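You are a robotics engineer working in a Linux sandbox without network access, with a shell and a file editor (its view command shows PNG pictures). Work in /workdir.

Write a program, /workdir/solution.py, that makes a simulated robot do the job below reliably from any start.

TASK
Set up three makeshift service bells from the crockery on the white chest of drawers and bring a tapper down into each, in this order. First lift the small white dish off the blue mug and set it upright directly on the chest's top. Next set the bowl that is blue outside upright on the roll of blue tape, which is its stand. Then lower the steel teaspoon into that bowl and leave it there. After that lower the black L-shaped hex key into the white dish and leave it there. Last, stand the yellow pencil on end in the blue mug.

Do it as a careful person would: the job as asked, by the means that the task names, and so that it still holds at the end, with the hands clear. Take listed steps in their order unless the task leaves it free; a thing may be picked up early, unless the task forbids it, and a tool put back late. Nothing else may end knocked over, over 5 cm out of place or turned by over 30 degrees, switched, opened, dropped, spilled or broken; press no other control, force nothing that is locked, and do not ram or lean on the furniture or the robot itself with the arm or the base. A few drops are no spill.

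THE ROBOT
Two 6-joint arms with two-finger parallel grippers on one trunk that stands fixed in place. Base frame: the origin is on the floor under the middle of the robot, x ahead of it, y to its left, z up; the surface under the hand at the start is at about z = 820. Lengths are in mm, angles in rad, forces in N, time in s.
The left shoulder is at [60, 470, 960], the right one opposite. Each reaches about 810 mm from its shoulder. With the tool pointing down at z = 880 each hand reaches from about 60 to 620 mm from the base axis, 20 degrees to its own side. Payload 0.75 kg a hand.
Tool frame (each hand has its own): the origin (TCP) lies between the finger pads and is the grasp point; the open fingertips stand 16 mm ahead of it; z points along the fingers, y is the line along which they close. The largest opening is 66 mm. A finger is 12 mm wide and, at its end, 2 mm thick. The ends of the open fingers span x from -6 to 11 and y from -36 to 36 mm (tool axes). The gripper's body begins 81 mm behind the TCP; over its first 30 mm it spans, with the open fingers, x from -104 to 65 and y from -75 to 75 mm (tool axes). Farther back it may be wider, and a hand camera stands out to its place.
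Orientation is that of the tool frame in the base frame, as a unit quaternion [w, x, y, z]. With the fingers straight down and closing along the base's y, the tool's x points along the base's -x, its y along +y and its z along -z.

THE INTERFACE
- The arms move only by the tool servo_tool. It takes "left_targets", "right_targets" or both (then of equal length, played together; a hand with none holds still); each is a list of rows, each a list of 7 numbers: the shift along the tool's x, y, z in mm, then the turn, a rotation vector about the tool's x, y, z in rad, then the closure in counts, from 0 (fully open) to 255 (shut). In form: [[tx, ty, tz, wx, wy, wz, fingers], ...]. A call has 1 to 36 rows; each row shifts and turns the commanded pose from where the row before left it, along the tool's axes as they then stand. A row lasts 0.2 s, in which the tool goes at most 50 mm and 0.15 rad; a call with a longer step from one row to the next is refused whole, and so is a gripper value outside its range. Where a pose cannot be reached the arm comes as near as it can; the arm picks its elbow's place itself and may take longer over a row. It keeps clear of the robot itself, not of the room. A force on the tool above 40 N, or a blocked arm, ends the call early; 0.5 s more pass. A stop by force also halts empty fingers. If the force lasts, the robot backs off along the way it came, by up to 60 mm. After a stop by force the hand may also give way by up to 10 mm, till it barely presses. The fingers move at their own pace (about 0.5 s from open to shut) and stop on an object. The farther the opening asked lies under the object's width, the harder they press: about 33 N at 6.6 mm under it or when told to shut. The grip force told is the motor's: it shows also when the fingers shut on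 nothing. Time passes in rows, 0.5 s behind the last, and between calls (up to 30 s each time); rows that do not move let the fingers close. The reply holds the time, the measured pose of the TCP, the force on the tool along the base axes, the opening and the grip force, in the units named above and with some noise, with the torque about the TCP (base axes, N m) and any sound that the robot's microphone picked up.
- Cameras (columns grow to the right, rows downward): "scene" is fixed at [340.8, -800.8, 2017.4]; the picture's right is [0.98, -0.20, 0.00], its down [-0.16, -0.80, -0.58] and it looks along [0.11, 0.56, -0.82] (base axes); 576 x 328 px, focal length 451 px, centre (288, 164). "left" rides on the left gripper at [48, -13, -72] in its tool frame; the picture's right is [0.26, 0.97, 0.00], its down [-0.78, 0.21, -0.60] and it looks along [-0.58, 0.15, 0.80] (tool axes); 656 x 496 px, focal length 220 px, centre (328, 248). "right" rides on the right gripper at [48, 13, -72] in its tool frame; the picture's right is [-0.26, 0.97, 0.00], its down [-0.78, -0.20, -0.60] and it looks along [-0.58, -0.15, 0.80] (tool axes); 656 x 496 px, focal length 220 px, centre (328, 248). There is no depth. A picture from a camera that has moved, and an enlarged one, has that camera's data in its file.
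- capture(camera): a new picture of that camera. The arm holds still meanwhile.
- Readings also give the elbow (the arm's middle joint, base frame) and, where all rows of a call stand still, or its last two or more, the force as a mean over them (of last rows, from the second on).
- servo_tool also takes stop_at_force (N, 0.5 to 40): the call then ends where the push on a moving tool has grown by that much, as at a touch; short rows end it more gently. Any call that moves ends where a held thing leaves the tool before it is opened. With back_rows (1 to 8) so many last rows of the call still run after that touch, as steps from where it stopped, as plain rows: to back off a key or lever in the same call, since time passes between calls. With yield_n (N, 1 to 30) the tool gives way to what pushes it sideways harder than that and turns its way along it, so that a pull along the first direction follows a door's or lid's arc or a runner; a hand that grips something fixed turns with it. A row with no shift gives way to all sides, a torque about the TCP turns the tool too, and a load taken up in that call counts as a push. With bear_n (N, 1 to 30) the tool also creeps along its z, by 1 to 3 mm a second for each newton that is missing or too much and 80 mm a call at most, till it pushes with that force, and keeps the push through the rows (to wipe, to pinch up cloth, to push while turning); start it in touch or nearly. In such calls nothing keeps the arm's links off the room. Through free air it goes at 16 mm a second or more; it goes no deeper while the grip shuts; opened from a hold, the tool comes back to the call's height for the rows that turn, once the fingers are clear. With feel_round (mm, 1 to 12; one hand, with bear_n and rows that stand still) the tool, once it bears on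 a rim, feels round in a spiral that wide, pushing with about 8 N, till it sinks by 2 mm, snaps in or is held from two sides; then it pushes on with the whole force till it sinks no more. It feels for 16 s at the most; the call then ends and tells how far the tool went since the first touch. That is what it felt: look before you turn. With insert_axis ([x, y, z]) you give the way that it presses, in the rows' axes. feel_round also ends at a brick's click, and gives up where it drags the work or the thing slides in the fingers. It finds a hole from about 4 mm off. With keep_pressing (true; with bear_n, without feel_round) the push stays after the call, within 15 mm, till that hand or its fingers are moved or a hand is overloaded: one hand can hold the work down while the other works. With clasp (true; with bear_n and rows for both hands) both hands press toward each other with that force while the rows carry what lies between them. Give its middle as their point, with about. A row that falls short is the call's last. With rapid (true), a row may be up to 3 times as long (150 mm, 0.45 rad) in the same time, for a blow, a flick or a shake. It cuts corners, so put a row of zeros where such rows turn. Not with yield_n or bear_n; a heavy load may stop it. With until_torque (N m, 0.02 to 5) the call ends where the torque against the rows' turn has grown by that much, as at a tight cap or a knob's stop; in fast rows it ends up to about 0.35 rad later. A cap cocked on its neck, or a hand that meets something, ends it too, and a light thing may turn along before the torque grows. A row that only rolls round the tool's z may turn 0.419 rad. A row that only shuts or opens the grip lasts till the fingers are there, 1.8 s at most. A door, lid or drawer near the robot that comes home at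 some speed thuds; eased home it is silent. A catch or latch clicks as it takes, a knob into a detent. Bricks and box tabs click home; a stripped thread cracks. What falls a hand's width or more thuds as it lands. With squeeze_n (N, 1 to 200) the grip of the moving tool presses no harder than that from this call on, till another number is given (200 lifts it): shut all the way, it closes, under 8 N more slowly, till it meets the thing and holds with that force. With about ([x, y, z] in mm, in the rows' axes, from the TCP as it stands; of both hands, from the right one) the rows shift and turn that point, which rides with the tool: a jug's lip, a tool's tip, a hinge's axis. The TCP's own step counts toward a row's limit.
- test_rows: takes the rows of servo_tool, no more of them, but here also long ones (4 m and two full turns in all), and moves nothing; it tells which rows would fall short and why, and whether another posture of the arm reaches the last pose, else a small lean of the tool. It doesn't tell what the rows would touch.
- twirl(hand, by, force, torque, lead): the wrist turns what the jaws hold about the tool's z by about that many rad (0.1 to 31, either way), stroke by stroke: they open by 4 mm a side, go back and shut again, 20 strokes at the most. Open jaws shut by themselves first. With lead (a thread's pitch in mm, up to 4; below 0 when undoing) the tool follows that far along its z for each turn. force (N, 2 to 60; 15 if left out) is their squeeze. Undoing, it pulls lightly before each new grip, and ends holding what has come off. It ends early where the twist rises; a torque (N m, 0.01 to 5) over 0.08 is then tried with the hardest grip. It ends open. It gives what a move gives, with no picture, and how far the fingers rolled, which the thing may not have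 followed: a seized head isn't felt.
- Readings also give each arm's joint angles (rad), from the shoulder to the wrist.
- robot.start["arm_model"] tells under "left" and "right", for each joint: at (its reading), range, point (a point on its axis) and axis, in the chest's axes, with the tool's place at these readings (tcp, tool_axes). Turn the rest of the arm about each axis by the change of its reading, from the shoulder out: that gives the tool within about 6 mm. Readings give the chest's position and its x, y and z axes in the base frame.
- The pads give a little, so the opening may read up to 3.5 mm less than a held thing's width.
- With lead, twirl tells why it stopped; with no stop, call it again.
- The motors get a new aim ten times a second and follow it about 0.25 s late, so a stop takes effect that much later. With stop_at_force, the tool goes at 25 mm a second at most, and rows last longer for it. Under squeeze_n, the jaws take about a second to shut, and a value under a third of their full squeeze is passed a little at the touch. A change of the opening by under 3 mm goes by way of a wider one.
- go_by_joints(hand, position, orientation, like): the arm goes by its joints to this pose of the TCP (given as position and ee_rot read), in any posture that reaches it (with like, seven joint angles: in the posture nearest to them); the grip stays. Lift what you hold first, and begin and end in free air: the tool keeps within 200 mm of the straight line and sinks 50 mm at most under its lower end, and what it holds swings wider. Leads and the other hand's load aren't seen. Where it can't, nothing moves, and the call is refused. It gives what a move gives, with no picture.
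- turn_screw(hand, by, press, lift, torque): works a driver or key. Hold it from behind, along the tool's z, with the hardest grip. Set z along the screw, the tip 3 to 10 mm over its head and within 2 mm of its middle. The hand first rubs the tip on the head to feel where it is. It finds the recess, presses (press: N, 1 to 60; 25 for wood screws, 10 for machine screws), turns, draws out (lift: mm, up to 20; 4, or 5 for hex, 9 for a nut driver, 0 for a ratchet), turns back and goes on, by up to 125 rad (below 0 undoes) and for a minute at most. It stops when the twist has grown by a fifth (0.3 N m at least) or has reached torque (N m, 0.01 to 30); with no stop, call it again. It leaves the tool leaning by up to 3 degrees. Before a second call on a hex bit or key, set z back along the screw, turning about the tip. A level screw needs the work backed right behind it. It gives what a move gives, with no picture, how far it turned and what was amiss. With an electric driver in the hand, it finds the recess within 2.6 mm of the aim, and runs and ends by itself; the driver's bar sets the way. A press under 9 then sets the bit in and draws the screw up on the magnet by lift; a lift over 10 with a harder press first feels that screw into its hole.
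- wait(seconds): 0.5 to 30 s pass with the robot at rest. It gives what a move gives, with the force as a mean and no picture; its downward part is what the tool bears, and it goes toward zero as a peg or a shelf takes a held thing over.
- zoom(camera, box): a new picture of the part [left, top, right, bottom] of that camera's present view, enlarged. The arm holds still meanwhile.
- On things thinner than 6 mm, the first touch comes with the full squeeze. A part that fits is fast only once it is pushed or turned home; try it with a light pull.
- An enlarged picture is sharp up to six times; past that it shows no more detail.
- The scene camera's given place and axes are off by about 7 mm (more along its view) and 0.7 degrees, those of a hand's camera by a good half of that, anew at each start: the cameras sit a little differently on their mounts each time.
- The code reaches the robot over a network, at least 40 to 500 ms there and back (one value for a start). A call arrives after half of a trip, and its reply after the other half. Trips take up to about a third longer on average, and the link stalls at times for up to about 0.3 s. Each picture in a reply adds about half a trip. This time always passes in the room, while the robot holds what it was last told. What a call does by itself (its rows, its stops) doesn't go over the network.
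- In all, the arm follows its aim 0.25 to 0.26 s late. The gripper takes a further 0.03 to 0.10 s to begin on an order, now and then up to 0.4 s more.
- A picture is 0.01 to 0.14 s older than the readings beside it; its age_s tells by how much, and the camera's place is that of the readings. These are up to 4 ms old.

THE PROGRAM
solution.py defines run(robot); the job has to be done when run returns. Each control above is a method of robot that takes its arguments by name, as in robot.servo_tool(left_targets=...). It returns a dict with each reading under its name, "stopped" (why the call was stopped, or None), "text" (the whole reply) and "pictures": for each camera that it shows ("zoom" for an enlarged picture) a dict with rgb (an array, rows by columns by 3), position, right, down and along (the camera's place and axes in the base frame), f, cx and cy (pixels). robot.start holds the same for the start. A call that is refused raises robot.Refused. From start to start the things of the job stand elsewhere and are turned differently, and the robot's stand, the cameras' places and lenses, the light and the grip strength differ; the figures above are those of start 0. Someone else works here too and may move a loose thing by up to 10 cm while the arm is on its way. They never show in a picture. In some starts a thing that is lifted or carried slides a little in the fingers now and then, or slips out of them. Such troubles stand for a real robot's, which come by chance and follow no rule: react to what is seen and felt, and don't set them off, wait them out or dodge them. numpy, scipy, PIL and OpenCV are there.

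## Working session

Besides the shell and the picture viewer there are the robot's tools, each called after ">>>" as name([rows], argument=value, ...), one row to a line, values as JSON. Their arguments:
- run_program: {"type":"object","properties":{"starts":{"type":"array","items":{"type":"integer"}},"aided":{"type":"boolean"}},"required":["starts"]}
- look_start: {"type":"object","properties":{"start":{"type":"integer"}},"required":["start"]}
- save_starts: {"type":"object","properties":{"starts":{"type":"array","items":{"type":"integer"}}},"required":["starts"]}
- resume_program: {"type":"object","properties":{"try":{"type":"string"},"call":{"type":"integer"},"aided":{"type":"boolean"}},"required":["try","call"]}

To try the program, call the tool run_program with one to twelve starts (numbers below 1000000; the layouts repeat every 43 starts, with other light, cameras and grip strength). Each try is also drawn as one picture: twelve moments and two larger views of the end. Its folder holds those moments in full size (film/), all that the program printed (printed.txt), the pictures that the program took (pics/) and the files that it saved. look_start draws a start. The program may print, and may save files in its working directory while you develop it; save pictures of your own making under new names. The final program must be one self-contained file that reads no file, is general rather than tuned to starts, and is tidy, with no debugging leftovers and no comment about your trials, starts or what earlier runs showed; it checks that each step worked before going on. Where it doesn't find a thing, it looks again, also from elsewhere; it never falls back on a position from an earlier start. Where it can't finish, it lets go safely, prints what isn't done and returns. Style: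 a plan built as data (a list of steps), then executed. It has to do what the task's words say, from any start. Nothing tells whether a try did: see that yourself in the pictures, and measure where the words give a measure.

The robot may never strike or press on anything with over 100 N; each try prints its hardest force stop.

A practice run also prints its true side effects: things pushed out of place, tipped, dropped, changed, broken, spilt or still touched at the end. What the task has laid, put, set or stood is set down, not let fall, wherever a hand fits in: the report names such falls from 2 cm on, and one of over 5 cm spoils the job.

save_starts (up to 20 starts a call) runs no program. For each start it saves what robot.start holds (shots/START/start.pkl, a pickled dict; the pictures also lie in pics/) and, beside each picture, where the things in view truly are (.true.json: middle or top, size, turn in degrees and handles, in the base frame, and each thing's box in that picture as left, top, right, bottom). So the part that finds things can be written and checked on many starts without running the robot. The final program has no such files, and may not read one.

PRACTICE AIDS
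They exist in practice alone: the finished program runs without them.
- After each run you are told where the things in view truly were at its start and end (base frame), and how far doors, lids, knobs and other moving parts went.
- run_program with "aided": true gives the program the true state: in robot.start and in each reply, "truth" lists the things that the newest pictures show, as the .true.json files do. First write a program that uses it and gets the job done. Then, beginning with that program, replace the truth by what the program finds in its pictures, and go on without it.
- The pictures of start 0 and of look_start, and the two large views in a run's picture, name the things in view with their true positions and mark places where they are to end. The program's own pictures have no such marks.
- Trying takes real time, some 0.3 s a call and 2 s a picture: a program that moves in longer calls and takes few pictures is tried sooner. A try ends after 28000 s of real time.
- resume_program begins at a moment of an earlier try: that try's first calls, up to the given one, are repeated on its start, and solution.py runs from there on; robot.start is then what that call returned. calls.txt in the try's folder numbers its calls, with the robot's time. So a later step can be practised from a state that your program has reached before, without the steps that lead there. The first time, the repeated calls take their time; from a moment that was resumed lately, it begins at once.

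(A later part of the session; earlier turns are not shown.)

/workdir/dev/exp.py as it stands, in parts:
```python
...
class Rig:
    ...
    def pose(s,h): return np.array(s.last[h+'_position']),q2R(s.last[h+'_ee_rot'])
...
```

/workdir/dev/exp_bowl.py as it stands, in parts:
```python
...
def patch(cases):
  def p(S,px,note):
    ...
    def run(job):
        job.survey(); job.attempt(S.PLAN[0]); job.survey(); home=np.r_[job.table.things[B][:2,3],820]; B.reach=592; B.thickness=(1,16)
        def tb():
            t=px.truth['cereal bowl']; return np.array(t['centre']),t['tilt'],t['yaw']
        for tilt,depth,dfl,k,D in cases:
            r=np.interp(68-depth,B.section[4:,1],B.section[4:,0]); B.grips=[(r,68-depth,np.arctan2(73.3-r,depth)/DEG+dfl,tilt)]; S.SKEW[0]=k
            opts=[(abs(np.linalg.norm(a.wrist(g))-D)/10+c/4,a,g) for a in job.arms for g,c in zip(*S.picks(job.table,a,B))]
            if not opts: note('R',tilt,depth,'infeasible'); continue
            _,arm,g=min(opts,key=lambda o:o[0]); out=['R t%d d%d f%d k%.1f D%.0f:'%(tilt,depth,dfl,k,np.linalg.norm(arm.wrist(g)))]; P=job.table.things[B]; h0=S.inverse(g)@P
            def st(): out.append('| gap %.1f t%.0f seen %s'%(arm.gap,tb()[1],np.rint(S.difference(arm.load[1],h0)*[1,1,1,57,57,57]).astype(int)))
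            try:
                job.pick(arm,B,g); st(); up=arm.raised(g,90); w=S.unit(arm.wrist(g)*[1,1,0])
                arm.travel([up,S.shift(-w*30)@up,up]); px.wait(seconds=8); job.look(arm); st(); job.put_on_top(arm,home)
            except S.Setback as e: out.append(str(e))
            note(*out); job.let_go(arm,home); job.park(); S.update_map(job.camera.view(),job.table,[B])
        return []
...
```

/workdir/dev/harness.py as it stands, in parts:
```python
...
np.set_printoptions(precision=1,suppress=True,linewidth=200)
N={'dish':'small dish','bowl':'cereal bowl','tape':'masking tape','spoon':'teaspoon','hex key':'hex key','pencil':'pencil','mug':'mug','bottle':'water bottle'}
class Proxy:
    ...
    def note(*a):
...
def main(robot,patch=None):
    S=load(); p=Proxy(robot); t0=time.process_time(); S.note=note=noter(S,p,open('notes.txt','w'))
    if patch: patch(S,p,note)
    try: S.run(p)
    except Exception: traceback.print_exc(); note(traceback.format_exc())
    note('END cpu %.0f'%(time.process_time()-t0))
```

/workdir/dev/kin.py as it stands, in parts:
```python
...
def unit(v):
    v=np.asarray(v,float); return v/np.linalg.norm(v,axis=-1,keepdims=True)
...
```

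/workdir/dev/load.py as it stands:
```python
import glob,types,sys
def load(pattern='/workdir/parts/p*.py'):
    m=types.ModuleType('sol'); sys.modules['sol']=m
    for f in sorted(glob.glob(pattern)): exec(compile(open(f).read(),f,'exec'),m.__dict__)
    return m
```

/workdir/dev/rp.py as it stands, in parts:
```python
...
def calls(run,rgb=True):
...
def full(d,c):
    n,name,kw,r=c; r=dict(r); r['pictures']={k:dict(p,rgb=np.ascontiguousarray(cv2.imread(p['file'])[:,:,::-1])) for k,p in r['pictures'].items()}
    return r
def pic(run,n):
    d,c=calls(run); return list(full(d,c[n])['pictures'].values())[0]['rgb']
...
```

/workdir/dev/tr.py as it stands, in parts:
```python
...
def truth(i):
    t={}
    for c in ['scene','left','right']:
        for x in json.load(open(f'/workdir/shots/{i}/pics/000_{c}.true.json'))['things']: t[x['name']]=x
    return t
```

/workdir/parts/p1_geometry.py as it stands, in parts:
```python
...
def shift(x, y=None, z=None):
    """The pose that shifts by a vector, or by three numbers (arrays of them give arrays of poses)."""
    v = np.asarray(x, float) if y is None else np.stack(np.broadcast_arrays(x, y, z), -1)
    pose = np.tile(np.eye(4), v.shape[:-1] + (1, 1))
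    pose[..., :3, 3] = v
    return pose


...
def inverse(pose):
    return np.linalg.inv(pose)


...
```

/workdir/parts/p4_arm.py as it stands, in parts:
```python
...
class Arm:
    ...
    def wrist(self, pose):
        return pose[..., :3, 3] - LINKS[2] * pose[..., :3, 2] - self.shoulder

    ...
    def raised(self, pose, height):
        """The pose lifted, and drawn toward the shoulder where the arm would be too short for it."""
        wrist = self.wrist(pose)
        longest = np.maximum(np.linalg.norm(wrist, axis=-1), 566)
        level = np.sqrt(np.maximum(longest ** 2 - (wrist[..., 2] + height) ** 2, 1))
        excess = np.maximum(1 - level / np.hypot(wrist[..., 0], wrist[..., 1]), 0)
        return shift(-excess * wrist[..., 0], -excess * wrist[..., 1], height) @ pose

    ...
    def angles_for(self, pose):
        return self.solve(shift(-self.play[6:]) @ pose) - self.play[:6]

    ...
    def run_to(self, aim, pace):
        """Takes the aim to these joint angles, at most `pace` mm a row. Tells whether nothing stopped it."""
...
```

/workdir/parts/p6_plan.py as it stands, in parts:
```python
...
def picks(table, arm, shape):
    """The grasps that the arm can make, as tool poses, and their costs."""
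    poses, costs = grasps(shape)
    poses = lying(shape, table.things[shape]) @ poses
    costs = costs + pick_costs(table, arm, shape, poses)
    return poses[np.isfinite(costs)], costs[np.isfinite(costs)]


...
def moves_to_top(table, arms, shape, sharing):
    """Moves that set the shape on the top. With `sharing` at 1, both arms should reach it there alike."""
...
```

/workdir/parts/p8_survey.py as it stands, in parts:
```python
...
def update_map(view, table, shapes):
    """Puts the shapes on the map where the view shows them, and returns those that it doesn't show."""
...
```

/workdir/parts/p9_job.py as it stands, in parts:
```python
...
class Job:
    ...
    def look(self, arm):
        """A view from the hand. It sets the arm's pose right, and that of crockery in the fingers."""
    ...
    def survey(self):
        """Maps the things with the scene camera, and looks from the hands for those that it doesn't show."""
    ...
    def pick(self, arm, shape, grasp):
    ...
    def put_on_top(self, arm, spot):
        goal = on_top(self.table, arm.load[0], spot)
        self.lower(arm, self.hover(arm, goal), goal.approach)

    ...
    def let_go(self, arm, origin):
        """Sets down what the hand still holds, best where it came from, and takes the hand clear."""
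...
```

View /workdir/runs/013_start8/film.png

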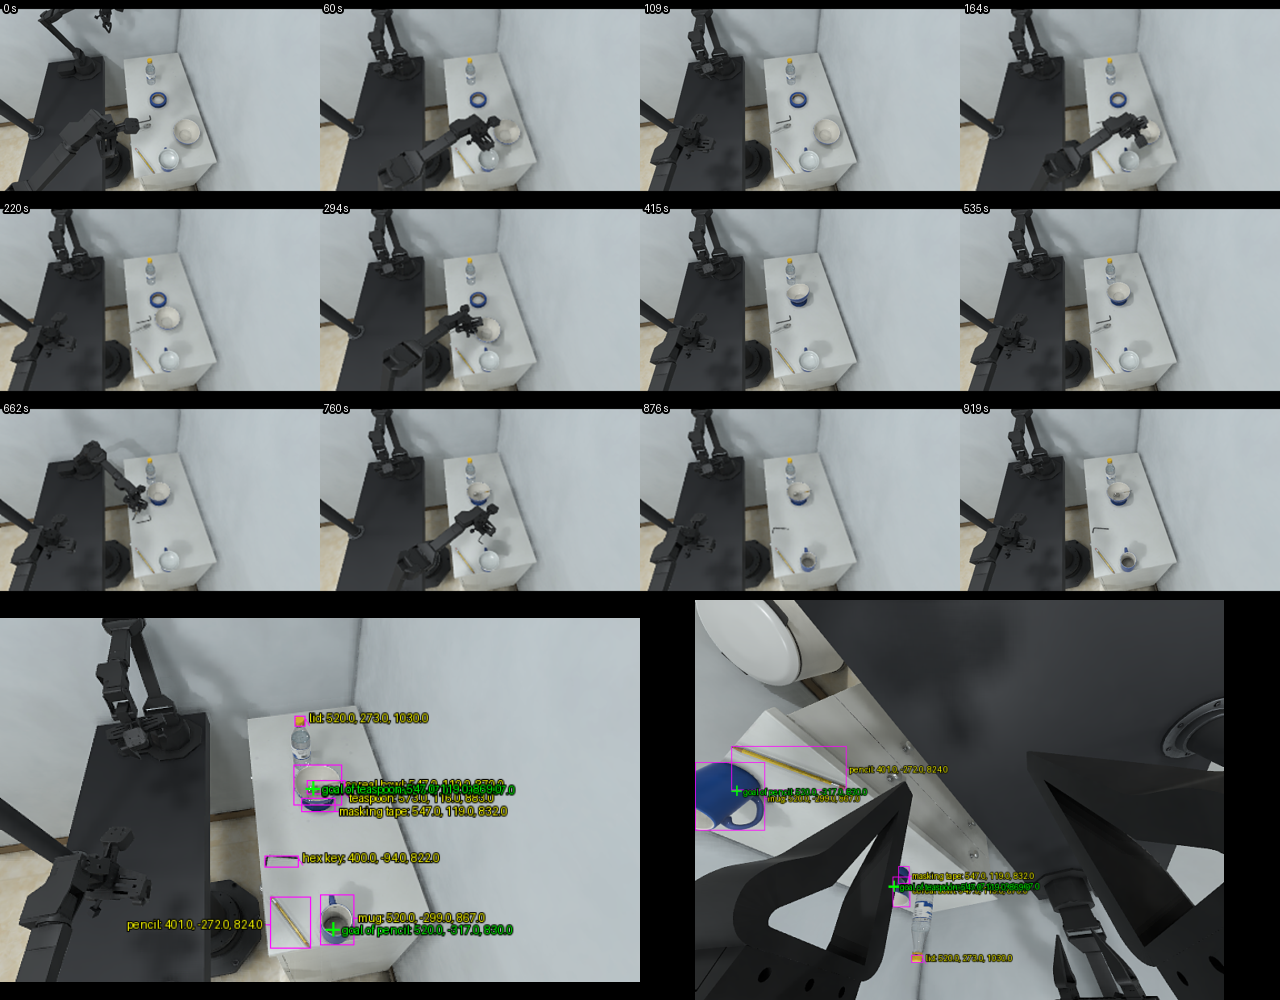

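```bash
cd /workdir && python - <<'E'
import sys; sys.path.insert(0,'dev')
from rp import *
d,C=calls('013_start8')
for n in (17,18,19,20,36,37,38,39):
    r=C[n][3]; print(n,C[n][1],len(C[n][2].get('right_targets',[])),r['clock'],r['right_position'],r['right_finger_gap'],r['right_grip_force'],r['right_ft_force'],r['right_ft_torque'],r['stopped'],[k for k in r if 'sound' in k or 'hear' in k], [ (t['centre'],t['tilt']) for t in r.get('truth',[]) if 'dish' in t['name']])
ims=[pic('013_start8',n) for n in (10,13,29,31)]
cv2.imwrite('out/a.png',np.vstack([np.hstack(ims[:2]),np.hstack(ims[2:])])[:,:,::-1])
E
grep -h "shut" runs/013*/notes.txt | awk '{print $3}' | tr '\n' ' '; echo; grep -h "load dish" runs/013*/notes.txt | cut -c1-150 | head -40
```

```text
17 servo_tool 2 54.6 [498.1, -270.3, 938.4] 30.2 0.0 [3.8, 3.2, 6.6] [-0.13, 0.42, -0.1] None [] [([520.0, -317.0, 926.0], 0)]
18 servo_tool 7 56.8 [498.9, -271.5, 938.0] 3.9 24.0 [0.2, -0.8, 7.3] [-0.47, 0.19, -0.07] None [] [([520.0, -317.0, 926.0], 0)]
19 servo_tool 5 58.5 [497.8, -269.3, 975.5] 0.0 18.7 [1.4, -0.3, -8.6] [0.18, -0.24, 0.05] None [] [([519.0, -315.0, 926.0], 3)]
20 servo_tool 3 59.9 [498.2, -269.0, 977.0] 30.2 0.1 [8.1, 3.9, -3.8] [0.13, -0.1, 0.03] None [] [([519.0, -315.0, 926.0], 3)]
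36 servo_tool 3 98.1 [523.7, -365.2, 941.4] 30.0 0.1 [-13.0, -3.1, -5.4] [0.1, -0.37, -0.09] None [] [([519.0, -315.0, 926.0], 3)]
37 servo_tool 7 100.3 [523.9, -364.6, 941.8] 4.3 23.9 [-5.6, -1.6, 0.3] [0.17, -0.06, 0.01] None [] [([520.0, -315.0, 926.0], 2)]
38 servo_tool 4 101.8 [524.0, -366.0, 980.6] 0.0 18.9 [-1.7, -0.1, -9.7] [-0.09, -0.46, -0.03] None [] [([520.0, -327.0, 926.0], 10)]
39 servo_tool 3 103.3 [524.7, -366.0, 982.5] 30.2 0.0 [4.0, -0.6, -6.7] [0.12, -0.23, -0.04] None [] [([520.0, -327.0, 926.0], 10)]
6.1 10.5 5.0 4.4 6.0 2.4 10.7 10.4 5.4 4.9 6.4 2.4 10.9 10.8 6.6 4.9 6.2 3.7 9.9 10.3 6.1 10.1 10.1 5.4 6.5 4.6 6.0 3.9 10.8 5.4 4.8 5.9 2.7 10.4 10.3 9.8 9.7 6.4 4.7 5.9 3.7 10.5 10.0 5.8 6.2 5.0 5.8 4.6 9.9 9.9 5.8 4.7 5.7 4.2 11.2 5.1 4.6 5.9 3.8 10.0 11.0 5.9 4.8 5.8 3.9 4.3 10.8 10.1 12.0 10.1 7.5 5.2 4.8 
  27 load dish 0.45 0.53 [ 1.3 -3.9 -6.1  5.1  8.5 -1.5] gap 4.9  @ [558 -45] z[941 997] y102 t18
  34 load dish 0.62 0.46 [-8.8  2.5  2.5 -6.4 -3.9 -7.7] gap 4.9  @ [361  15] z[823 875] y101 t17
  39 load dish 0.66 0.46 [-0.   4.   6.1 -3.8  6.2 -3.6] gap 4.9  @ [365   9] z[830 875] y96 t10
  28 load dish 0.54 0.54 [-0.4 -2.2 -3.8  0.6  0.8 -0.8] gap 2.4  @ [540 -97] z[962 992] y85 t4
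  35 load dish 0.73 0.57 [ 1.1  1.3  2.5  2.6 -2.3  2.4] gap 2.8  @ [365 -65] z[842 870] y85 t3
  40 load dish 0.71 0.57 [ 0.3  0.1  0.1  0.   0.5 -0. ] gap 2.8  @ [365 -65] z[842 876] y87 t5
  26 load dish 0.75 0.51 [-2.2  2.1  3.8  1.6  3.  -1.9] gap 2.3  @ [ 470 -203] z[946 977] y96 t4
  30 load dish 0.71 0.51 [-2.1 -0.3  2.1  0.1 -2.5 -0. ] gap 2.3  @ [372  39] z[845 876] y155 t4
  32 load dish 0.71 0.53 [ 1.9  0.8 -0.6 -0.3  3.3 -0.5] gap 2.3  @ [376  39] z[847 878] y153 t4
  19 load dish 0.74 0.54 [1.  1.4 2.1 2.6 0.2 1.1] gap 3.7  @ [ 519 -291] z[947 975] y90 t2
  23 load dish 0.83 0.53 [-1.6 -1.   2.3  1.3 -0.6 -0.5] gap 3.7  @ [418   0] z[846 880] y151 t4
  25 load dish 0.84 0.54 [ 0.6 -0.   1.7 -0.2  1.4 -0.3] gap 3.7  @ [417  -1] z[848 885] y151 t6
  25 load dish 0.98 0.57 [-2.3 -1.3  0.1  1.7  0.2 -0.4] gap 6.0  @ [ 515 -282] z[952 984] y88 t4
  33 load dish 0.90 0.51 [ 1.1  0.3  1.6  0.5  0.1 -0.8] gap 6.0  @ [409 163] z[847 874] y-166 t2
  36 load dish 0.77 0.51 [-0.3 -1.5 -1.5  0.4 -0.6 -0.6] gap 6.0  @ [411 163] z[847 874] y-166 t2
  30 load dish 0.71 0.50 [-6.   4.4  5.  -3.8  5.3 -5. ] gap 3.6  @ [ 514 -164] z[940 983] y95 t9
  37 load dish 0.86 0.49 [ 1.  -0.3 -0.2 -1.2 -1.6  0.4] gap 3.4  @ [395 163] z[841 872] y139 t4
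  40 load dish 0.87 0.50 [-0.  -0.5 -0.2  0.1 -0.9  0.3] gap 3.2  @ [393 164] z[852 877] y139 t1
  18 load dish 0.78 0.56 [2.5 2.4 2.6 0.9 0.2 1.7] gap 2.6  @ [ 467 -180] z[947 976] y87 t3
  23 load dish 0.76 0.57 [-0.6 -0.9  0.2  1.6 -0.2 -0.1] gap 2.6  @ [ 366 -120] z[848 879] y88 t3
  25 load dish 0.79 0.56 [-0.  -0.  -0.  -0.  -0.1  0. ] gap 2.6  @ [ 365 -121] z[847 881] y89 t5
  18 load dish 0.75 0.57 [1.8 2.1 2.3 1.2 0.8 1.1] gap 3.7  @ [ 468 -226] z[952 978] y89 t2
  22 load dish 0.77 0.56 [-0.7 -0.7  0.1  1.2 -0.5 -0.1] gap 3.7  @ [ 358 -280] z[849 878] y90 t3
  26 load dish 0.77 0.56 [ 0.1 -0.2  0.5  0.3  0.3 -0.1] gap 3.7  @ [ 355 -282] z[848 879] y90 t4
  19 load dish 0.89 0.54 [-5.2 -4.   5.5  3.4  2.2  2.8] gap 4.1  @ [ 467 -207] z[940 973] y86 t5
  28 load dish 0.97 0.54 [ 0.4 -0.2 -3.5  1.1 -1.4  0.9] gap 3.9  @ [427 117] z[843 872] y-169 t3
  30 load dish 0.96 0.53 [ 0.1 -0.5 -1.5  0.5  0.4  0.7] gap 3.9  @ [426 119] z[847 870] y-168 t0
  18 load dish 0.75 0.54 [-0.2  1.8  3.1  1.   0.8  0.1] gap 3.7  @ [ 468 -250] z[949 979] y92 t5
  25 load dish 0.75 0.51 [-1.1  0.  -0.2  0.4  0.5 -0.6] gap 3.2  @ [365  51] z[840 870] y126 t4
  28 load dish 0.77 0.53 [ 0.1  0.2  0.1  0.1  0.9 -0.2] gap 3.2  @ [367  49] z[848 881] y124 t4
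  29 load dish 0.94 0.57 [-3.2 -3.1  2.   2.9  3.3  3.2] gap 3.4  @ [581 -49] z[950 987] y83 t6
  38 load dish 0.98 0.57 [ 0.1 -0.6 -0.4  1.2 -0.   0.7] gap 3.4  @ [361  23] z[836 860] y55 t1
  43 load dish 0.95 0.57 [-0.4  0.4  1.2 -0.6 -0.6 -0.7] gap 3.4  @ [366  27] z[839 866] y53 t2
```

View /workdir/out/a.png

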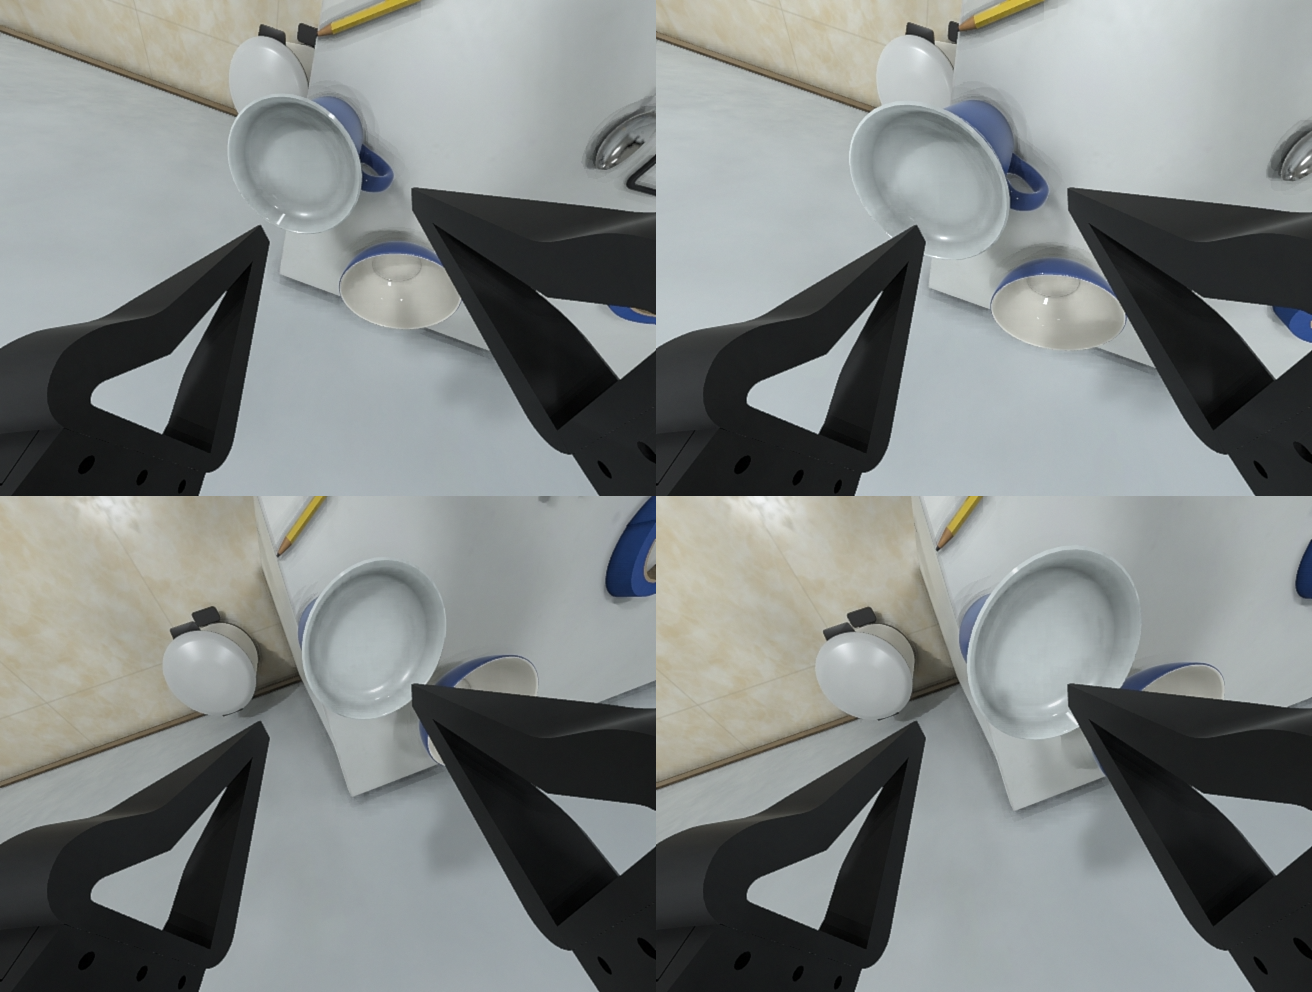

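```bash
cd /workdir && python - <<'E'
import sys; sys.path.insert(0,'dev')
from rp import *
for s in (2,4,5,6,7,8,10,11,12,13,14,15):
    d,C=calls('013_start%d'%s); out=[]
    for n,name,kw,r in C:
        if name=='servo_tool':
            h='left' if 'left_targets' in kw else 'right'; t=kw[h+'_targets']
            if len(t)==7 and not np.any(np.array(t)[:,:6]) and t[0][6]==255: out.append('%s %.1f/%.0f'%(h[0],r[h+'_finger_gap'],r[h+'_grip_force']))
    print(s,' | '.join(out))
E
grep -v locate runs/013_start13/notes.txt | grep -v "touch" | cut -c1-200 | sed -n '/^ 139/,/^ 176/p' | grep -v TRUTH; grep -n "dish\|DISH" dev/exp.py | head
```

```text
2 r 2.7/31 | r 10.4/31 | l 10.3/31 | l 9.8/31 | l 9.7/31 | l 6.4/31 | l 4.7/31 | r 5.9/31
4 r 3.7/28 | r 10.5/28 | l 10.0/28 | r 5.8/28 | l 6.2/28 | r 5.0/28 | r 5.8/28
5 r 4.6/33 | r 9.9/33 | l 9.9/34 | l 5.8/32 | l 4.7/33 | r 5.7/33
6 r 4.2/32 | r 11.2/33 | l 5.1/33 | l 4.6/33 | r 5.9/33
7 r 3.8/33 | l 10.0/33 | l 11.0/33 | l 5.9/34 | l 4.8/32 | l 5.8/33
8 r 3.9/24 | r 4.3/24 | r 10.8/24 | r 10.1/24 | l 12.0/25 | l 10.1/24 | r 7.5/24 | l 5.2/23 | r 4.8/24
10 r 6.1/31 | l 10.5/31 | l 5.0/31 | l 4.4/31 | l 6.0/31
11 r 2.4/27 | l 10.7/28 | l 10.4/27 | l 5.4/27 | l 4.9/27 | l 6.4/27
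12 r 2.4/24 | r 10.9/24 | l 10.8/24 | l 6.6/23 | l 4.9/24 | r 6.2/24
13 r 3.7/33 | r 9.9/33 | l 10.3/32
14 r 6.1/33 | r 10.1/33 | l 10.1/33 | r 5.4/32 | l 6.5/33 | l 4.6/33 | r 6.0/33
15 r 3.9/32 | l 10.8/32 | l 5.4/32 | l 4.8/32 | r 5.9/32
 139 map mug 0.98 dish 0.92 bowl 0.94 tape 0.78 bott 0.67 
 139 map penc 1.00 hex  1.00 spoo? 0.65 
 139 MAP mug [ 520 -292  820] t0 | tape [621  47 820] t0 | bott [518 290 820] t0 | penc [ 412 -160  820] t0 | hex  [455  87 819] t0 | dish [415   1 820] t0 | bowl [622  49 837] t0 | spoo [ 356 -114  8
 139 MOVE spoon left 3.0 None tilt 30 
 142 find spoon 0.51/1.00/0.57 [ 12.7 -11.3   0.    0.   -0.   -1.5]  @ [ 375 -137] z[820 834] y97 t0
 142 map spoo? 0.62 
 142 SETBACK the spoon is not where it was  @ [ 375 -137] z[820 834] y97 t0
 147 map mug 0.99 dish 0.90 bowl 0.95 tape 0.79 bott 0.67 
 147 map penc 1.00 hex  1.00 spoo? 0.68 
 147 MAP mug [ 520 -292  821] t0 | tape [621  47 820] t0 | bott [518 290 820] t0 | penc [ 412 -160  820] t0 | hex  [455  87 819] t0 | dish [415   1 820] t1 | bowl [622  49 837] t0 | spoo [ 375 -135  8
 147 MOVE spoon left 5.1 None tilt 30 
 149 find spoon 0.63/1.00/0.77 [-3.9 -4.6  0.1  0.  -0.   2.2]  @ [ 375 -137] z[820 834] y97 t0
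 154 find spoon 0.63/1.00/0.51 [ 0.5 -0.   0.1 -0.   0.   0.2]  @ [ 375 -137] z[820 834] y97 t0
 154 map spoo? 0.44 
 154 SETBACK the spoon is not where it was  @ [ 375 -137] z[820 834] y97 t0
 159 map mug 0.99 dish 0.90 bowl 0.95 tape 0.79 bott 0.67 
 159 map penc 1.00 hex  1.00 spoo? 0.69 
 159 MAP mug [ 520 -292  821] t0 | tape [621  47 820] t0 | bott [518 290 820] t0 | penc [ 412 -160  820] t0 | hex  [455  87 819] t0 | dish [415   1 820] t1 | bowl [622  49 837] t0 | spoo [ 371 -136  8
 159 MOVE spoon right 5.1 [365.8 122.1 820. ] tilt 30 
 162 find spoon 0.72/0.91/0.61 [ 4.7  1.4  0.1  0.  -0.   4.9]  @ [ 375 -137] z[820 834] y97 t0
 164 find spoon 0.51/0.90/0.48 [  4.7 -12.9   0.    0.   -0.    5. ]  @ [ 375 -137] z[820 834] y97 t0
 164 map spoo? 0.51 
 164 SETBACK the spoon is not where it was  @ [ 375 -137] z[820 834] y97 t0
 169 map mug 0.98 dish 0.90 bowl 0.96 tape 0.79 bott 0.67 
 169 map penc 1.00 hex  1.00 spoo? 0.61 
 169 MAP mug [ 520 -292  821] t0 | tape [621  47 820] t0 | bott [518 290 820] t0 | penc [ 412 -160  820] t0 | hex  [455  87 819] t0 | dish [415   0 820] t1 | bowl [622  49 837] t1 | spoo [ 377 -136  8
 169 MOVE spoon left 5.1 None tilt 30 
 171 find spoon 0.60/1.00/0.69 [-5.3 -2.8  0.1 -0.   0.  -0.1]  @ [ 375 -137] z[820 834] y97 t0
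 176 find spoon 0.65/1.00/0.52 [-0.  -0.3 -0.1  0.   0.   0.1]  @ [ 375 -137] z[820 834] y97 t0
```

```bash
cd /workdir && cat > /tmp/v.py <<'E'
import sys; sys.path.insert(0,'/workdir/dev')
from rp import *
"""v.py run n[:x0,y0,x1,y1[:scale]] ... -> out/a.png"""
d,C=calls(sys.argv[1]); ims=[]
for a in sys.argv[2:]:
    p=a.split(':'); im=list(full(d,C[int(p[0])])['pictures'].values())[0]['rgb']
    if len(p)>1: x0,y0,x1,y1=map(int,p[1].split(',')); im=im[y0:y1,x0:x1]
    if len(p)>2: im=cv2.resize(im,None,fx=float(p[2]),fy=float(p[2]),interpolation=cv2.INTER_CUBIC)
    ims.append(im)
h=max(i.shape[0] for i in ims); w=max(i.shape[1] for i in ims); nc=min(len(ims),max(1,1320//w)); W=np.zeros((h*((len(ims)+nc-1)//nc),w*nc,3),np.uint8)
for k,i in enumerate(ims): W[k//nc*h:k//nc*h+i.shape[0],k%nc*w:k%nc*w+i.shape[1]]=i
cv2.imwrite('/workdir/out/a.png',W[:,:,::-1])
E
cp /tmp/v.py dev/v.py; python dev/v.py 013_start13 149:100,50,530,380 154:100,50,530,380 162:100,50,530,380 164:100,50,530,380 176:100,50,530,380 147; grep -h "find spoon" runs/013*/notes.txt runs/011*/notes.txt | awk '{print $4}' | tr '\n' ' '
```

```text
0.77/1.00/0.81 0.71/1.00/0.79 0.67/1.00/0.87 0.73/1.00/0.82 0.77/0.79/0.77 0.66/0.74/0.72 0.51/1.00/0.57 0.63/1.00/0.77 0.63/1.00/0.51 0.72/0.91/0.61 0.51/0.90/0.48 0.60/1.00/0.69 0.65/1.00/0.52 0.61/1.00/0.65 0.59/1.00/0.50 0.66/1.00/0.68 0.54/1.00/0.48 0.53/1.00/0.71 0.64/1.00/0.48 0.61/1.00/0.68 0.44/1.00/0.69 0.62/0.78/0.86 0.61/0.76/0.74 0.74/0.81/0.61 0.65/0.66/0.74 0.74/0.98/0.77 0.66/0.93/0.87 0.60/0.86/0.71 0.63/0.81/0.79 0.72/1.00/0.89 0.64/0.86/0.77 0.79/0.90/0.77 0.68/0.79/0.73 0.58/1.00/0.79 0.69/1.00/0.72 0.80/0.81/0.79 0.80/0.81/0.69 0.64/0.90/0.87 0.74/0.79/0.86 0.62/0.90/0.78 0.65/0.91/0.75 0.52/1.00/0.88 0.52/1.00/0.73 0.54/0.88/0.75 0.66/0.78/0.75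 
```

View /workdir/out/a.png

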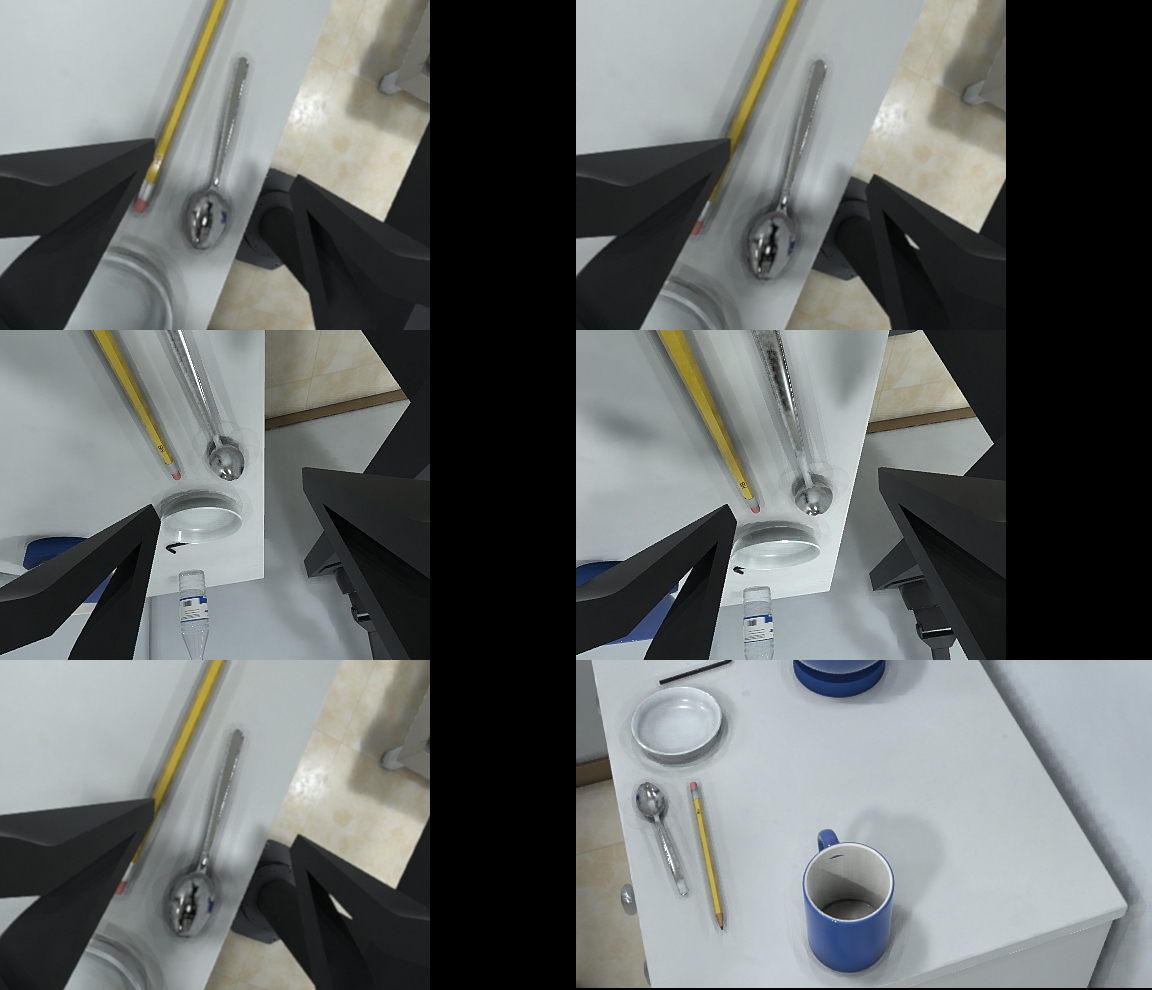

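```bash
cd /workdir && cat > dev/exp_dish.py <<'E'
import numpy as np
def patch(cases):
  def p(S,px,note):
    DEG=S.DEG; B=S.DISH
    def run(job):
        job.survey(); home=None; B.thickness=(0.6,16)
        def tb():
            t=px.truth['small dish']; return np.array(t['centre']),t['tilt'],t['yaw']
        for tilt,r,h,fl in cases:
            B.grips=[(r,h,fl,tilt)]
            if B not in job.table.things: job.survey()
            if home is None: home=next(S.moves_to_top(job.table,job.arms[1:],B,0)).spot
            opts=[(c,a,g) for a in job.arms[1:] for g,c in zip(*S.picks(job.table,a,B))]
            if not opts: note('R',tilt,h,'infeasible'); continue
            _,arm,g=min(opts,key=lambda o:o[0]); out=['R t%d r%.1f h%.1f f%d z%.0f:'%(tilt,r,h,fl,job.table.things[B][2,3])]; P=job.table.things[B]; h0=S.inverse(g)@P
            def st(): out.append('| gap %.1f t%.0f dz%.0f'%(arm.gap,tb()[1],tb()[0][2]-11.5-(arm.pose@h0)[2,3]))
            shut=arm.shut
            def sh(): shut(); st()
            arm.shut=sh
            try:
                job.pick(arm,B,g); st(); up=arm.raised(g,70); w=S.unit(arm.wrist(g)*[1,1,0])
                for _ in range(2): arm.run_to(arm.angles_for(S.shift(0,0,40)@up),45); arm.run_to(arm.angles_for(up),45)
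                px.wait(seconds=8); job.look(arm); st(); job.put_on_top(arm,home)
            except S.Setback as e: out.append(str(e))
            del arm.shut
            note(*out); job.let_go(arm,home); S.update_map(job.look(arm),job.table,[B])
        return []
    S.Job.run=run
  return p
E
cat > solution.py <<'E'
import os, sys
os.environ['OMP_NUM_THREADS']='1'; os.environ['OPENBLAS_NUM_THREADS']='1'
sys.path.insert(0,'/workdir/dev')
import harness, exp_dish
C=[(0,44,7.5,18),(0,45.2,10.4,14),(0,45.2,10.4,22),(0,45.2,10.4,30),(0,45.2,10.4,6),(0,44,7.5,10),(0,44,7.5,26),(0,44,7.5,34),(0,42.5,5.5,20),(0,42.5,5.5,30),(0,46.5,13.5,14),(0,46.5,13.5,22),(0,46.5,16,18),(30,45.2,10.4,14),(30,44,7.5,20),(-30,45.2,10.4,14),(-30,44,7.5,20)]
def run(robot): harness.main(robot,exp_dish.patch(C))
E
```

```text
(no output)
```

>>> run_program(starts=[8,12], aided=true)

```text
start 8: the program ran to its end; ended at 914 s after 677 calls; force stops 0; side effects: none; picture: runs/014_start8/film.png
truly, at the start (base frame, mm): small dish middle [520.0, -317.0, 926.0], turned 90.0 degrees; white chest top top [561.0, 100.0, 820.0], turned -90.0 degrees; cereal bowl middle [655.0, -173.0, 854.0], turned 173.0 degrees; masking tape middle [541.0, 102.0, 832.0], turned -29.0 degrees; teaspoon middle [397.0, -83.0, 827.0], turned 12.0 degrees; hex key middle [425.0, -21.0, 822.0], turned 4.0 degrees; pencil middle [401.0, -272.0, 824.0], turned -61.0 degrees; mug middle [520.0, -299.0, 867.0], turned 90.0 degrees; lid middle [520.0, 273.0, 1030.0], turned -110.0 degrees; water bottle middle [520.0, 273.0, 926.0], turned -110.0 degrees
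truly, at the end (base frame, mm): small dish middle [466.0, -179.0, 831.0], turned 103.0 degrees; white chest top top [561.0, 100.0, 820.0], turned -90.0 degrees; cereal bowl middle [655.0, -173.0, 854.0], turned 173.0 degrees; masking tape middle [541.0, 102.0, 832.0], turned -29.0 degrees; teaspoon middle [397.0, -83.0, 827.0], turned 12.0 degrees; hex key middle [425.0, -21.0, 822.0], turned 4.0 degrees; pencil middle [395.0, -276.0, 824.0], turned -54.0 degrees; mug middle [520.0, -299.0, 867.0], turned 90.0 degrees; top white chest drawer middle [495.0, 100.0, 696.0], slid to 0.0 (shut 0.0, open 343.0); water bottle middle [520.0, 273.0, 926.0], turned -110.0 degrees; second white chest drawer middle [494.0, 100.0, 527.0], slid to 0.0 (shut 0.0, open 343.0); lid middle [520.0, 273.0, 1030.0], turned -110.0 degrees
truly, parts that move: top white chest drawer slides from 0 (shut) to 343 (open) mm: 0 at the start, 0 to 0 on the way, 0 at the end; second white chest drawer slides from 0 (shut) to 343 (open) mm: 0 at the start, 0 to 0 on the way, 0 at the end
The three bells are set up, each with its tapper.

start 12: the program ran to its end; ended at 1093 s after 717 calls; force stops 1, the hardest at 40 N; side effects: none; picture: runs/014_start12/film.png
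truly, at the start (base frame, mm): small dish middle [470.0, -207.0, 926.0], turned 90.0 degrees; white chest top top [511.0, 200.0, 820.0], turned -90.0 degrees; cereal bowl middle [645.0, -74.0, 854.0], turned 172.0 degrees; masking tape middle [524.0, 223.0, 832.0], turned -108.0 degrees; teaspoon middle [312.0, 117.0, 827.0], turned -105.0 degrees; hex key middle [389.0, 219.0, 822.0], turned 76.0 degrees; pencil middle [352.0, -177.0, 824.0], turned -113.0 degrees; mug middle [470.0, -189.0, 867.0], turned 90.0 degrees; lid middle [470.0, 383.0, 1030.0], turned -110.0 degrees; water bottle middle [470.0, 383.0, 926.0], turned -110.0 degrees
truly, at the end (base frame, mm): small dish middle [419.0, 19.0, 831.0], turned 138.0 degrees; white chest top top [511.0, 200.0, 820.0], turned -90.0 degrees; cereal bowl middle [645.0, -74.0, 854.0], turned 172.0 degrees; masking tape middle [524.0, 223.0, 832.0], turned -108.0 degrees; teaspoon middle [312.0, 117.0, 827.0], turned -105.0 degrees; hex key middle [389.0, 219.0, 822.0], turned 76.0 degrees; pencil middle [352.0, -177.0, 824.0], turned -113.0 degrees; mug middle [470.0, -189.0, 867.0], turned 92.0 degrees; top white chest drawer middle [445.0, 200.0, 696.0], slid to 0.0 (shut 0.0, open 343.0); water bottle middle [470.0, 383.0, 926.0], turned -110.0 degrees; lid middle [470.0, 383.0, 1030.0], turned -110.0 degrees; second white chest drawer middle [444.0, 200.0, 527.0], slid to 0.0 (shut 0.0, open 343.0)
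truly, parts that move: top white chest drawer slides from 0 (shut) to 343 (open) mm: 0 at the start, 0 to 0 on the way, 0 at the end; second white chest drawer slides from 0 (shut) to 343 (open) mm: 0 at the start, 0 to 0 on the way, 0 at the end
The three bells are set up, each with its tapper.
```

```bash
cd /workdir && grep -h " R \|Error" runs/014_start8/notes.txt runs/014_start12/notes.txt
```

```text
  52 R t0 r44.0 h7.5 f18 z914: | gap 4.1 t2 dz1 | gap 4.0 t2 dz0 | gap 3.5 t2 dz-0 
  89 R t0 r45.2 h10.4 f14 z819: | gap 3.5 t0 dz2 | gap 3.6 t3 dz0 | gap 3.6 t3 dz-0 
 125 R t0 r45.2 h10.4 f22 z819: | gap 2.6 t6 dz7 | gap 2.6 t6 dz6 | gap 2.5 t6 dz1 
 162 R t0 r45.2 h10.4 f30 z819: | gap 3.7 t15 dz10 | gap 3.7 t14 dz10 | gap 3.7 t14 dz9 
 205 R t0 r45.2 h10.4 f6 z820: | gap 3.6 t0 dz1 | gap 2.1 t10 dz-7 | gap 2.1 t10 dz-8 
 250 R t0 r44.0 h7.5 f10 z820: | gap 6.6 t0 dz2 | gap 2.5 t7 dz-5 | gap 2.5 t6 dz-6 
 289 R t0 r44.0 h7.5 f26 z820: | gap 2.8 t10 dz7 | gap 2.7 t8 dz5 | gap 2.7 t8 dz5 
 326 R t0 r44.0 h7.5 f34 z819: | gap 3.8 t18 dz13 | gap 3.7 t18 dz13 | gap 3.7 t18 dz12 
 365 R t0 r42.5 h5.5 f20 z820: | gap 4.9 t0 dz-1 | gap 3.8 t7 dz-6 | gap 3.8 t7 dz-7 
 405 R t0 r42.5 h5.5 f30 z820: | gap 5.9 t14 dz9 | gap 5.0 t7 dz5 | gap 5.0 t6 dz4 
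 454 R t0 r46.5 h13.5 f14 z820: | gap 2.3 t0 dz0 | gap 2.3 t2 dz-1 | gap 2.3 t3 dz-6 
 494 R t0 r46.5 h13.5 f22 z819: | gap 2.3 t7 dz7 | gap 2.3 t6 dz6 | gap 2.3 t6 dz5 
 534 R t0 r46.5 h16.0 f18 z820: | gap 2.1 t3 dz3 | gap 2.1 t2 dz2 | gap 2.1 t2 dz2 
 553 R t30 r45.2 h10.4 f14 z820: | gap 4.7 t1 dz-0 | gap 4.6 t4 dz-2 the dish has slipped from the fingers 
 599 R t30 r44.0 h7.5 f20 z820: | gap 6.0 t1 dz2 | gap 6.0 t3 dz2 | gap 6.1 t1 dz0 
 639 R t-30 r45.2 h10.4 f14 z820: | gap 4.5 t1 dz1 | gap 4.2 t6 dz-3 | gap 4.2 t7 dz-3 
 675 R t-30 r44.0 h7.5 f20 z820: | gap 5.0 t1 dz1 | gap 4.9 t1 dz-1 | gap 4.9 t2 dz-1 
  48 R t0 r44.0 h7.5 f18 z914: | gap 3.6 t2 dz0 | gap 3.5 t4 dz-3 | gap 3.4 t4 dz-2 
  87 R t0 r45.2 h10.4 f14 z819: | gap 2.5 t0 dz-1 | gap 2.2 t2 dz-3 | gap 2.2 t2 dz-4 
 131 R t0 r45.2 h10.4 f22 z820: | gap 2.3 t6 dz6 | gap 2.3 t5 dz4 | gap 2.3 t5 dz4 
 173 R t0 r45.2 h10.4 f30 z820: | gap 2.3 t14 dz9 | gap 2.3 t14 dz9 | gap 2.3 t14 dz9 
 218 R t0 r45.2 h10.4 f6 z820: | gap 4.9 t0 dz2 | gap 3.1 t9 dz-6 | gap 3.1 t10 dz-7 
 267 R t0 r44.0 h7.5 f10 z820: | gap 4.5 t0 dz-0 | gap 3.3 t10 dz-7 | gap 3.2 t11 dz-7 
 308 R t0 r44.0 h7.5 f26 z820: | gap 4.0 t4 dz2 | gap 4.2 t2 dz-0 | gap 4.2 t2 dz1 
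 356 R t0 r44.0 h7.5 f34 z820: | gap 3.9 t14 dz10 | gap 3.0 t14 dz9 | gap 3.0 t14 dz9 
 395 R t0 r42.5 h5.5 f20 z819: | gap 6.1 t0 dz1 | gap 4.9 t7 dz-6 | gap 4.9 t7 dz-7 
 443 R t0 r42.5 h5.5 f30 z820: | gap 4.1 t3 dz1 | gap 4.1 t1 dz0 | gap 4.1 t1 dz0 
 487 R t0 r46.5 h13.5 f14 z820: | gap 2.2 t0 dz1 | gap 2.2 t2 dz-1 | gap 2.2 t2 dz-2 
 529 R t0 r46.5 h13.5 f22 z820: | gap 2.1 t8 dz6 | gap 2.1 t6 dz4 | gap 2.1 t5 dz3 
 575 R t0 r46.5 h16.0 f18 z820: | gap 3.2 t2 dz0 | gap 3.2 t1 dz1 | gap 2.9 t2 dz-0 
 614 R t30 r45.2 h10.4 f14 z821: | gap 4.9 t0 dz-1 | gap 3.8 t6 dz-4 | gap 3.8 t4 dz-4 
 635 R t30 r44.0 h7.5 f20 z820: | gap 16.3 t0 dz-1 the fingers have no sound grip on the dish 
 672 R t-30 r45.2 h10.4 f14 z820: | gap 4.4 t0 dz-2 | gap 3.8 t5 dz-3 | gap 3.8 t4 dz-4 
 715 R t-30 r44.0 h7.5 f20 z820: | gap 5.8 t1 dz2 | gap 5.2 t10 dz-5 | gap 5.2 t9 dz-5 
```

```bash
cd /workdir && sed -e "s/job.put_on_top(arm,home)/job.put_into(arm,S.Step('',B,S.MUG,{(0,0,0,94):0}))/" -e "s/_,arm,g=min(opts,key=lambda o:o\[0\])/_,arm,g=sorted(opts,key=lambda o:o[0])[np.random.default_rng(px.n).integers(8)]/" -e "s/for _ in range(2): arm.run_to.*/pass/" -e "s/px.wait(seconds=8); //" dev/exp_dish.py > dev/exp_dish2.py
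cat > solution.py <<'E'
import os, sys
os.environ['OMP_NUM_THREADS']='1'; os.environ['OPENBLAS_NUM_THREADS']='1'
sys.path.insert(0,'/workdir/dev')
import harness, exp_dish2
C=[(0,45.2,10.4,14)]*6+[(0,44.8,9.4,18)]*6
def run(robot): harness.main(robot,exp_dish2.patch(C))
E
```

```text
(no output)
```

>>> run_program(starts=[8], aided=true)

```text
start 8: the program ran to its end; ended at 399 s after 323 calls; force stops 0; side effects: none; picture: runs/015_start8/film.png
truly, at the start (base frame, mm): small dish middle [520.0, -317.0, 926.0], turned 90.0 degrees; white chest top top [561.0, 100.0, 820.0], turned -90.0 degrees; cereal bowl middle [655.0, -173.0, 854.0], turned 173.0 degrees; masking tape middle [541.0, 102.0, 832.0], turned -29.0 degrees; teaspoon middle [397.0, -83.0, 827.0], turned 12.0 degrees; hex key middle [425.0, -21.0, 822.0], turned 4.0 degrees; pencil middle [401.0, -272.0, 824.0], turned -61.0 degrees; mug middle [520.0, -299.0, 867.0], turned 90.0 degrees; lid middle [520.0, 273.0, 1030.0], turned -110.0 degrees; water bottle middle [520.0, 273.0, 926.0], turned -110.0 degrees
truly, at the end (base frame, mm): small dish middle [529.0, -320.0, 926.0], turned 98.0 degrees; white chest top top [561.0, 100.0, 820.0], turned -90.0 degrees; cereal bowl middle [655.0, -173.0, 854.0], turned 173.0 degrees; masking tape middle [541.0, 102.0, 832.0], turned -29.0 degrees; teaspoon middle [397.0, -83.0, 827.0], turned 12.0 degrees; hex key middle [425.0, -21.0, 822.0], turned 4.0 degrees; pencil middle [401.0, -272.0, 824.0], turned -61.0 degrees; mug middle [523.0, -298.0, 867.0], turned 91.0 degrees; lid middle [520.0, 273.0, 1030.0], turned -110.0 degrees
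truly, parts that move: top white chest drawer slides from 0 (shut) to 343 (open) mm: 0 at the start, 0 to 0 on the way, 0 at the end
The three bells are set up, each with its tapper.
```

```bash
cd /workdir && grep -h " R \|Error" runs/015_start8/notes.txt
```

```text
  45 R t0 r45.2 h10.4 f14 z914: | gap 3.4 t1 dz1 | gap 3.5 t4 dz-1 | gap 3.5 t4 dz-2 
  85 R t0 r45.2 h10.4 f14 z915: | gap 2.9 t3 dz2 | gap 2.1 t4 dz-1 | gap 2.1 t4 dz-2 
 123 R t0 r45.2 h10.4 f14 z914: | gap 4.0 t1 dz1 | gap 4.0 t4 dz-1 | gap 4.0 t4 dz0 
 156 R t0 r45.2 h10.4 f14 z914: | gap 4.0 t3 dz0 | gap 3.6 t3 dz-4 | gap 3.6 t3 dz-4 
 193 R t0 r45.2 h10.4 f14 z914: | gap 5.2 t1 dz2 | gap 3.9 t5 dz-1 | gap 3.9 t5 dz-1 
 236 R t0 r45.2 h10.4 f14 z914: | gap 4.1 t0 dz3 | gap 2.3 t4 dz-2 | gap 2.3 t4 dz-2 
 282 R t0 r44.8 h9.4 f18 z914: | gap 2.2 t4 dz1 | gap 2.2 t3 dz-0 | gap 2.2 t3 dz1 
 321 R t0 r44.8 h9.4 f18 z914: | gap 3.8 t3 dz2 | gap 11.8 t4 dz2 | gap 11.8 t4 dz1 
 323 R 0 9.4 infeasible 
 323 R 0 9.4 infeasible 
 323 R 0 9.4 infeasible 
 323 R 0 9.4 infeasible 
```

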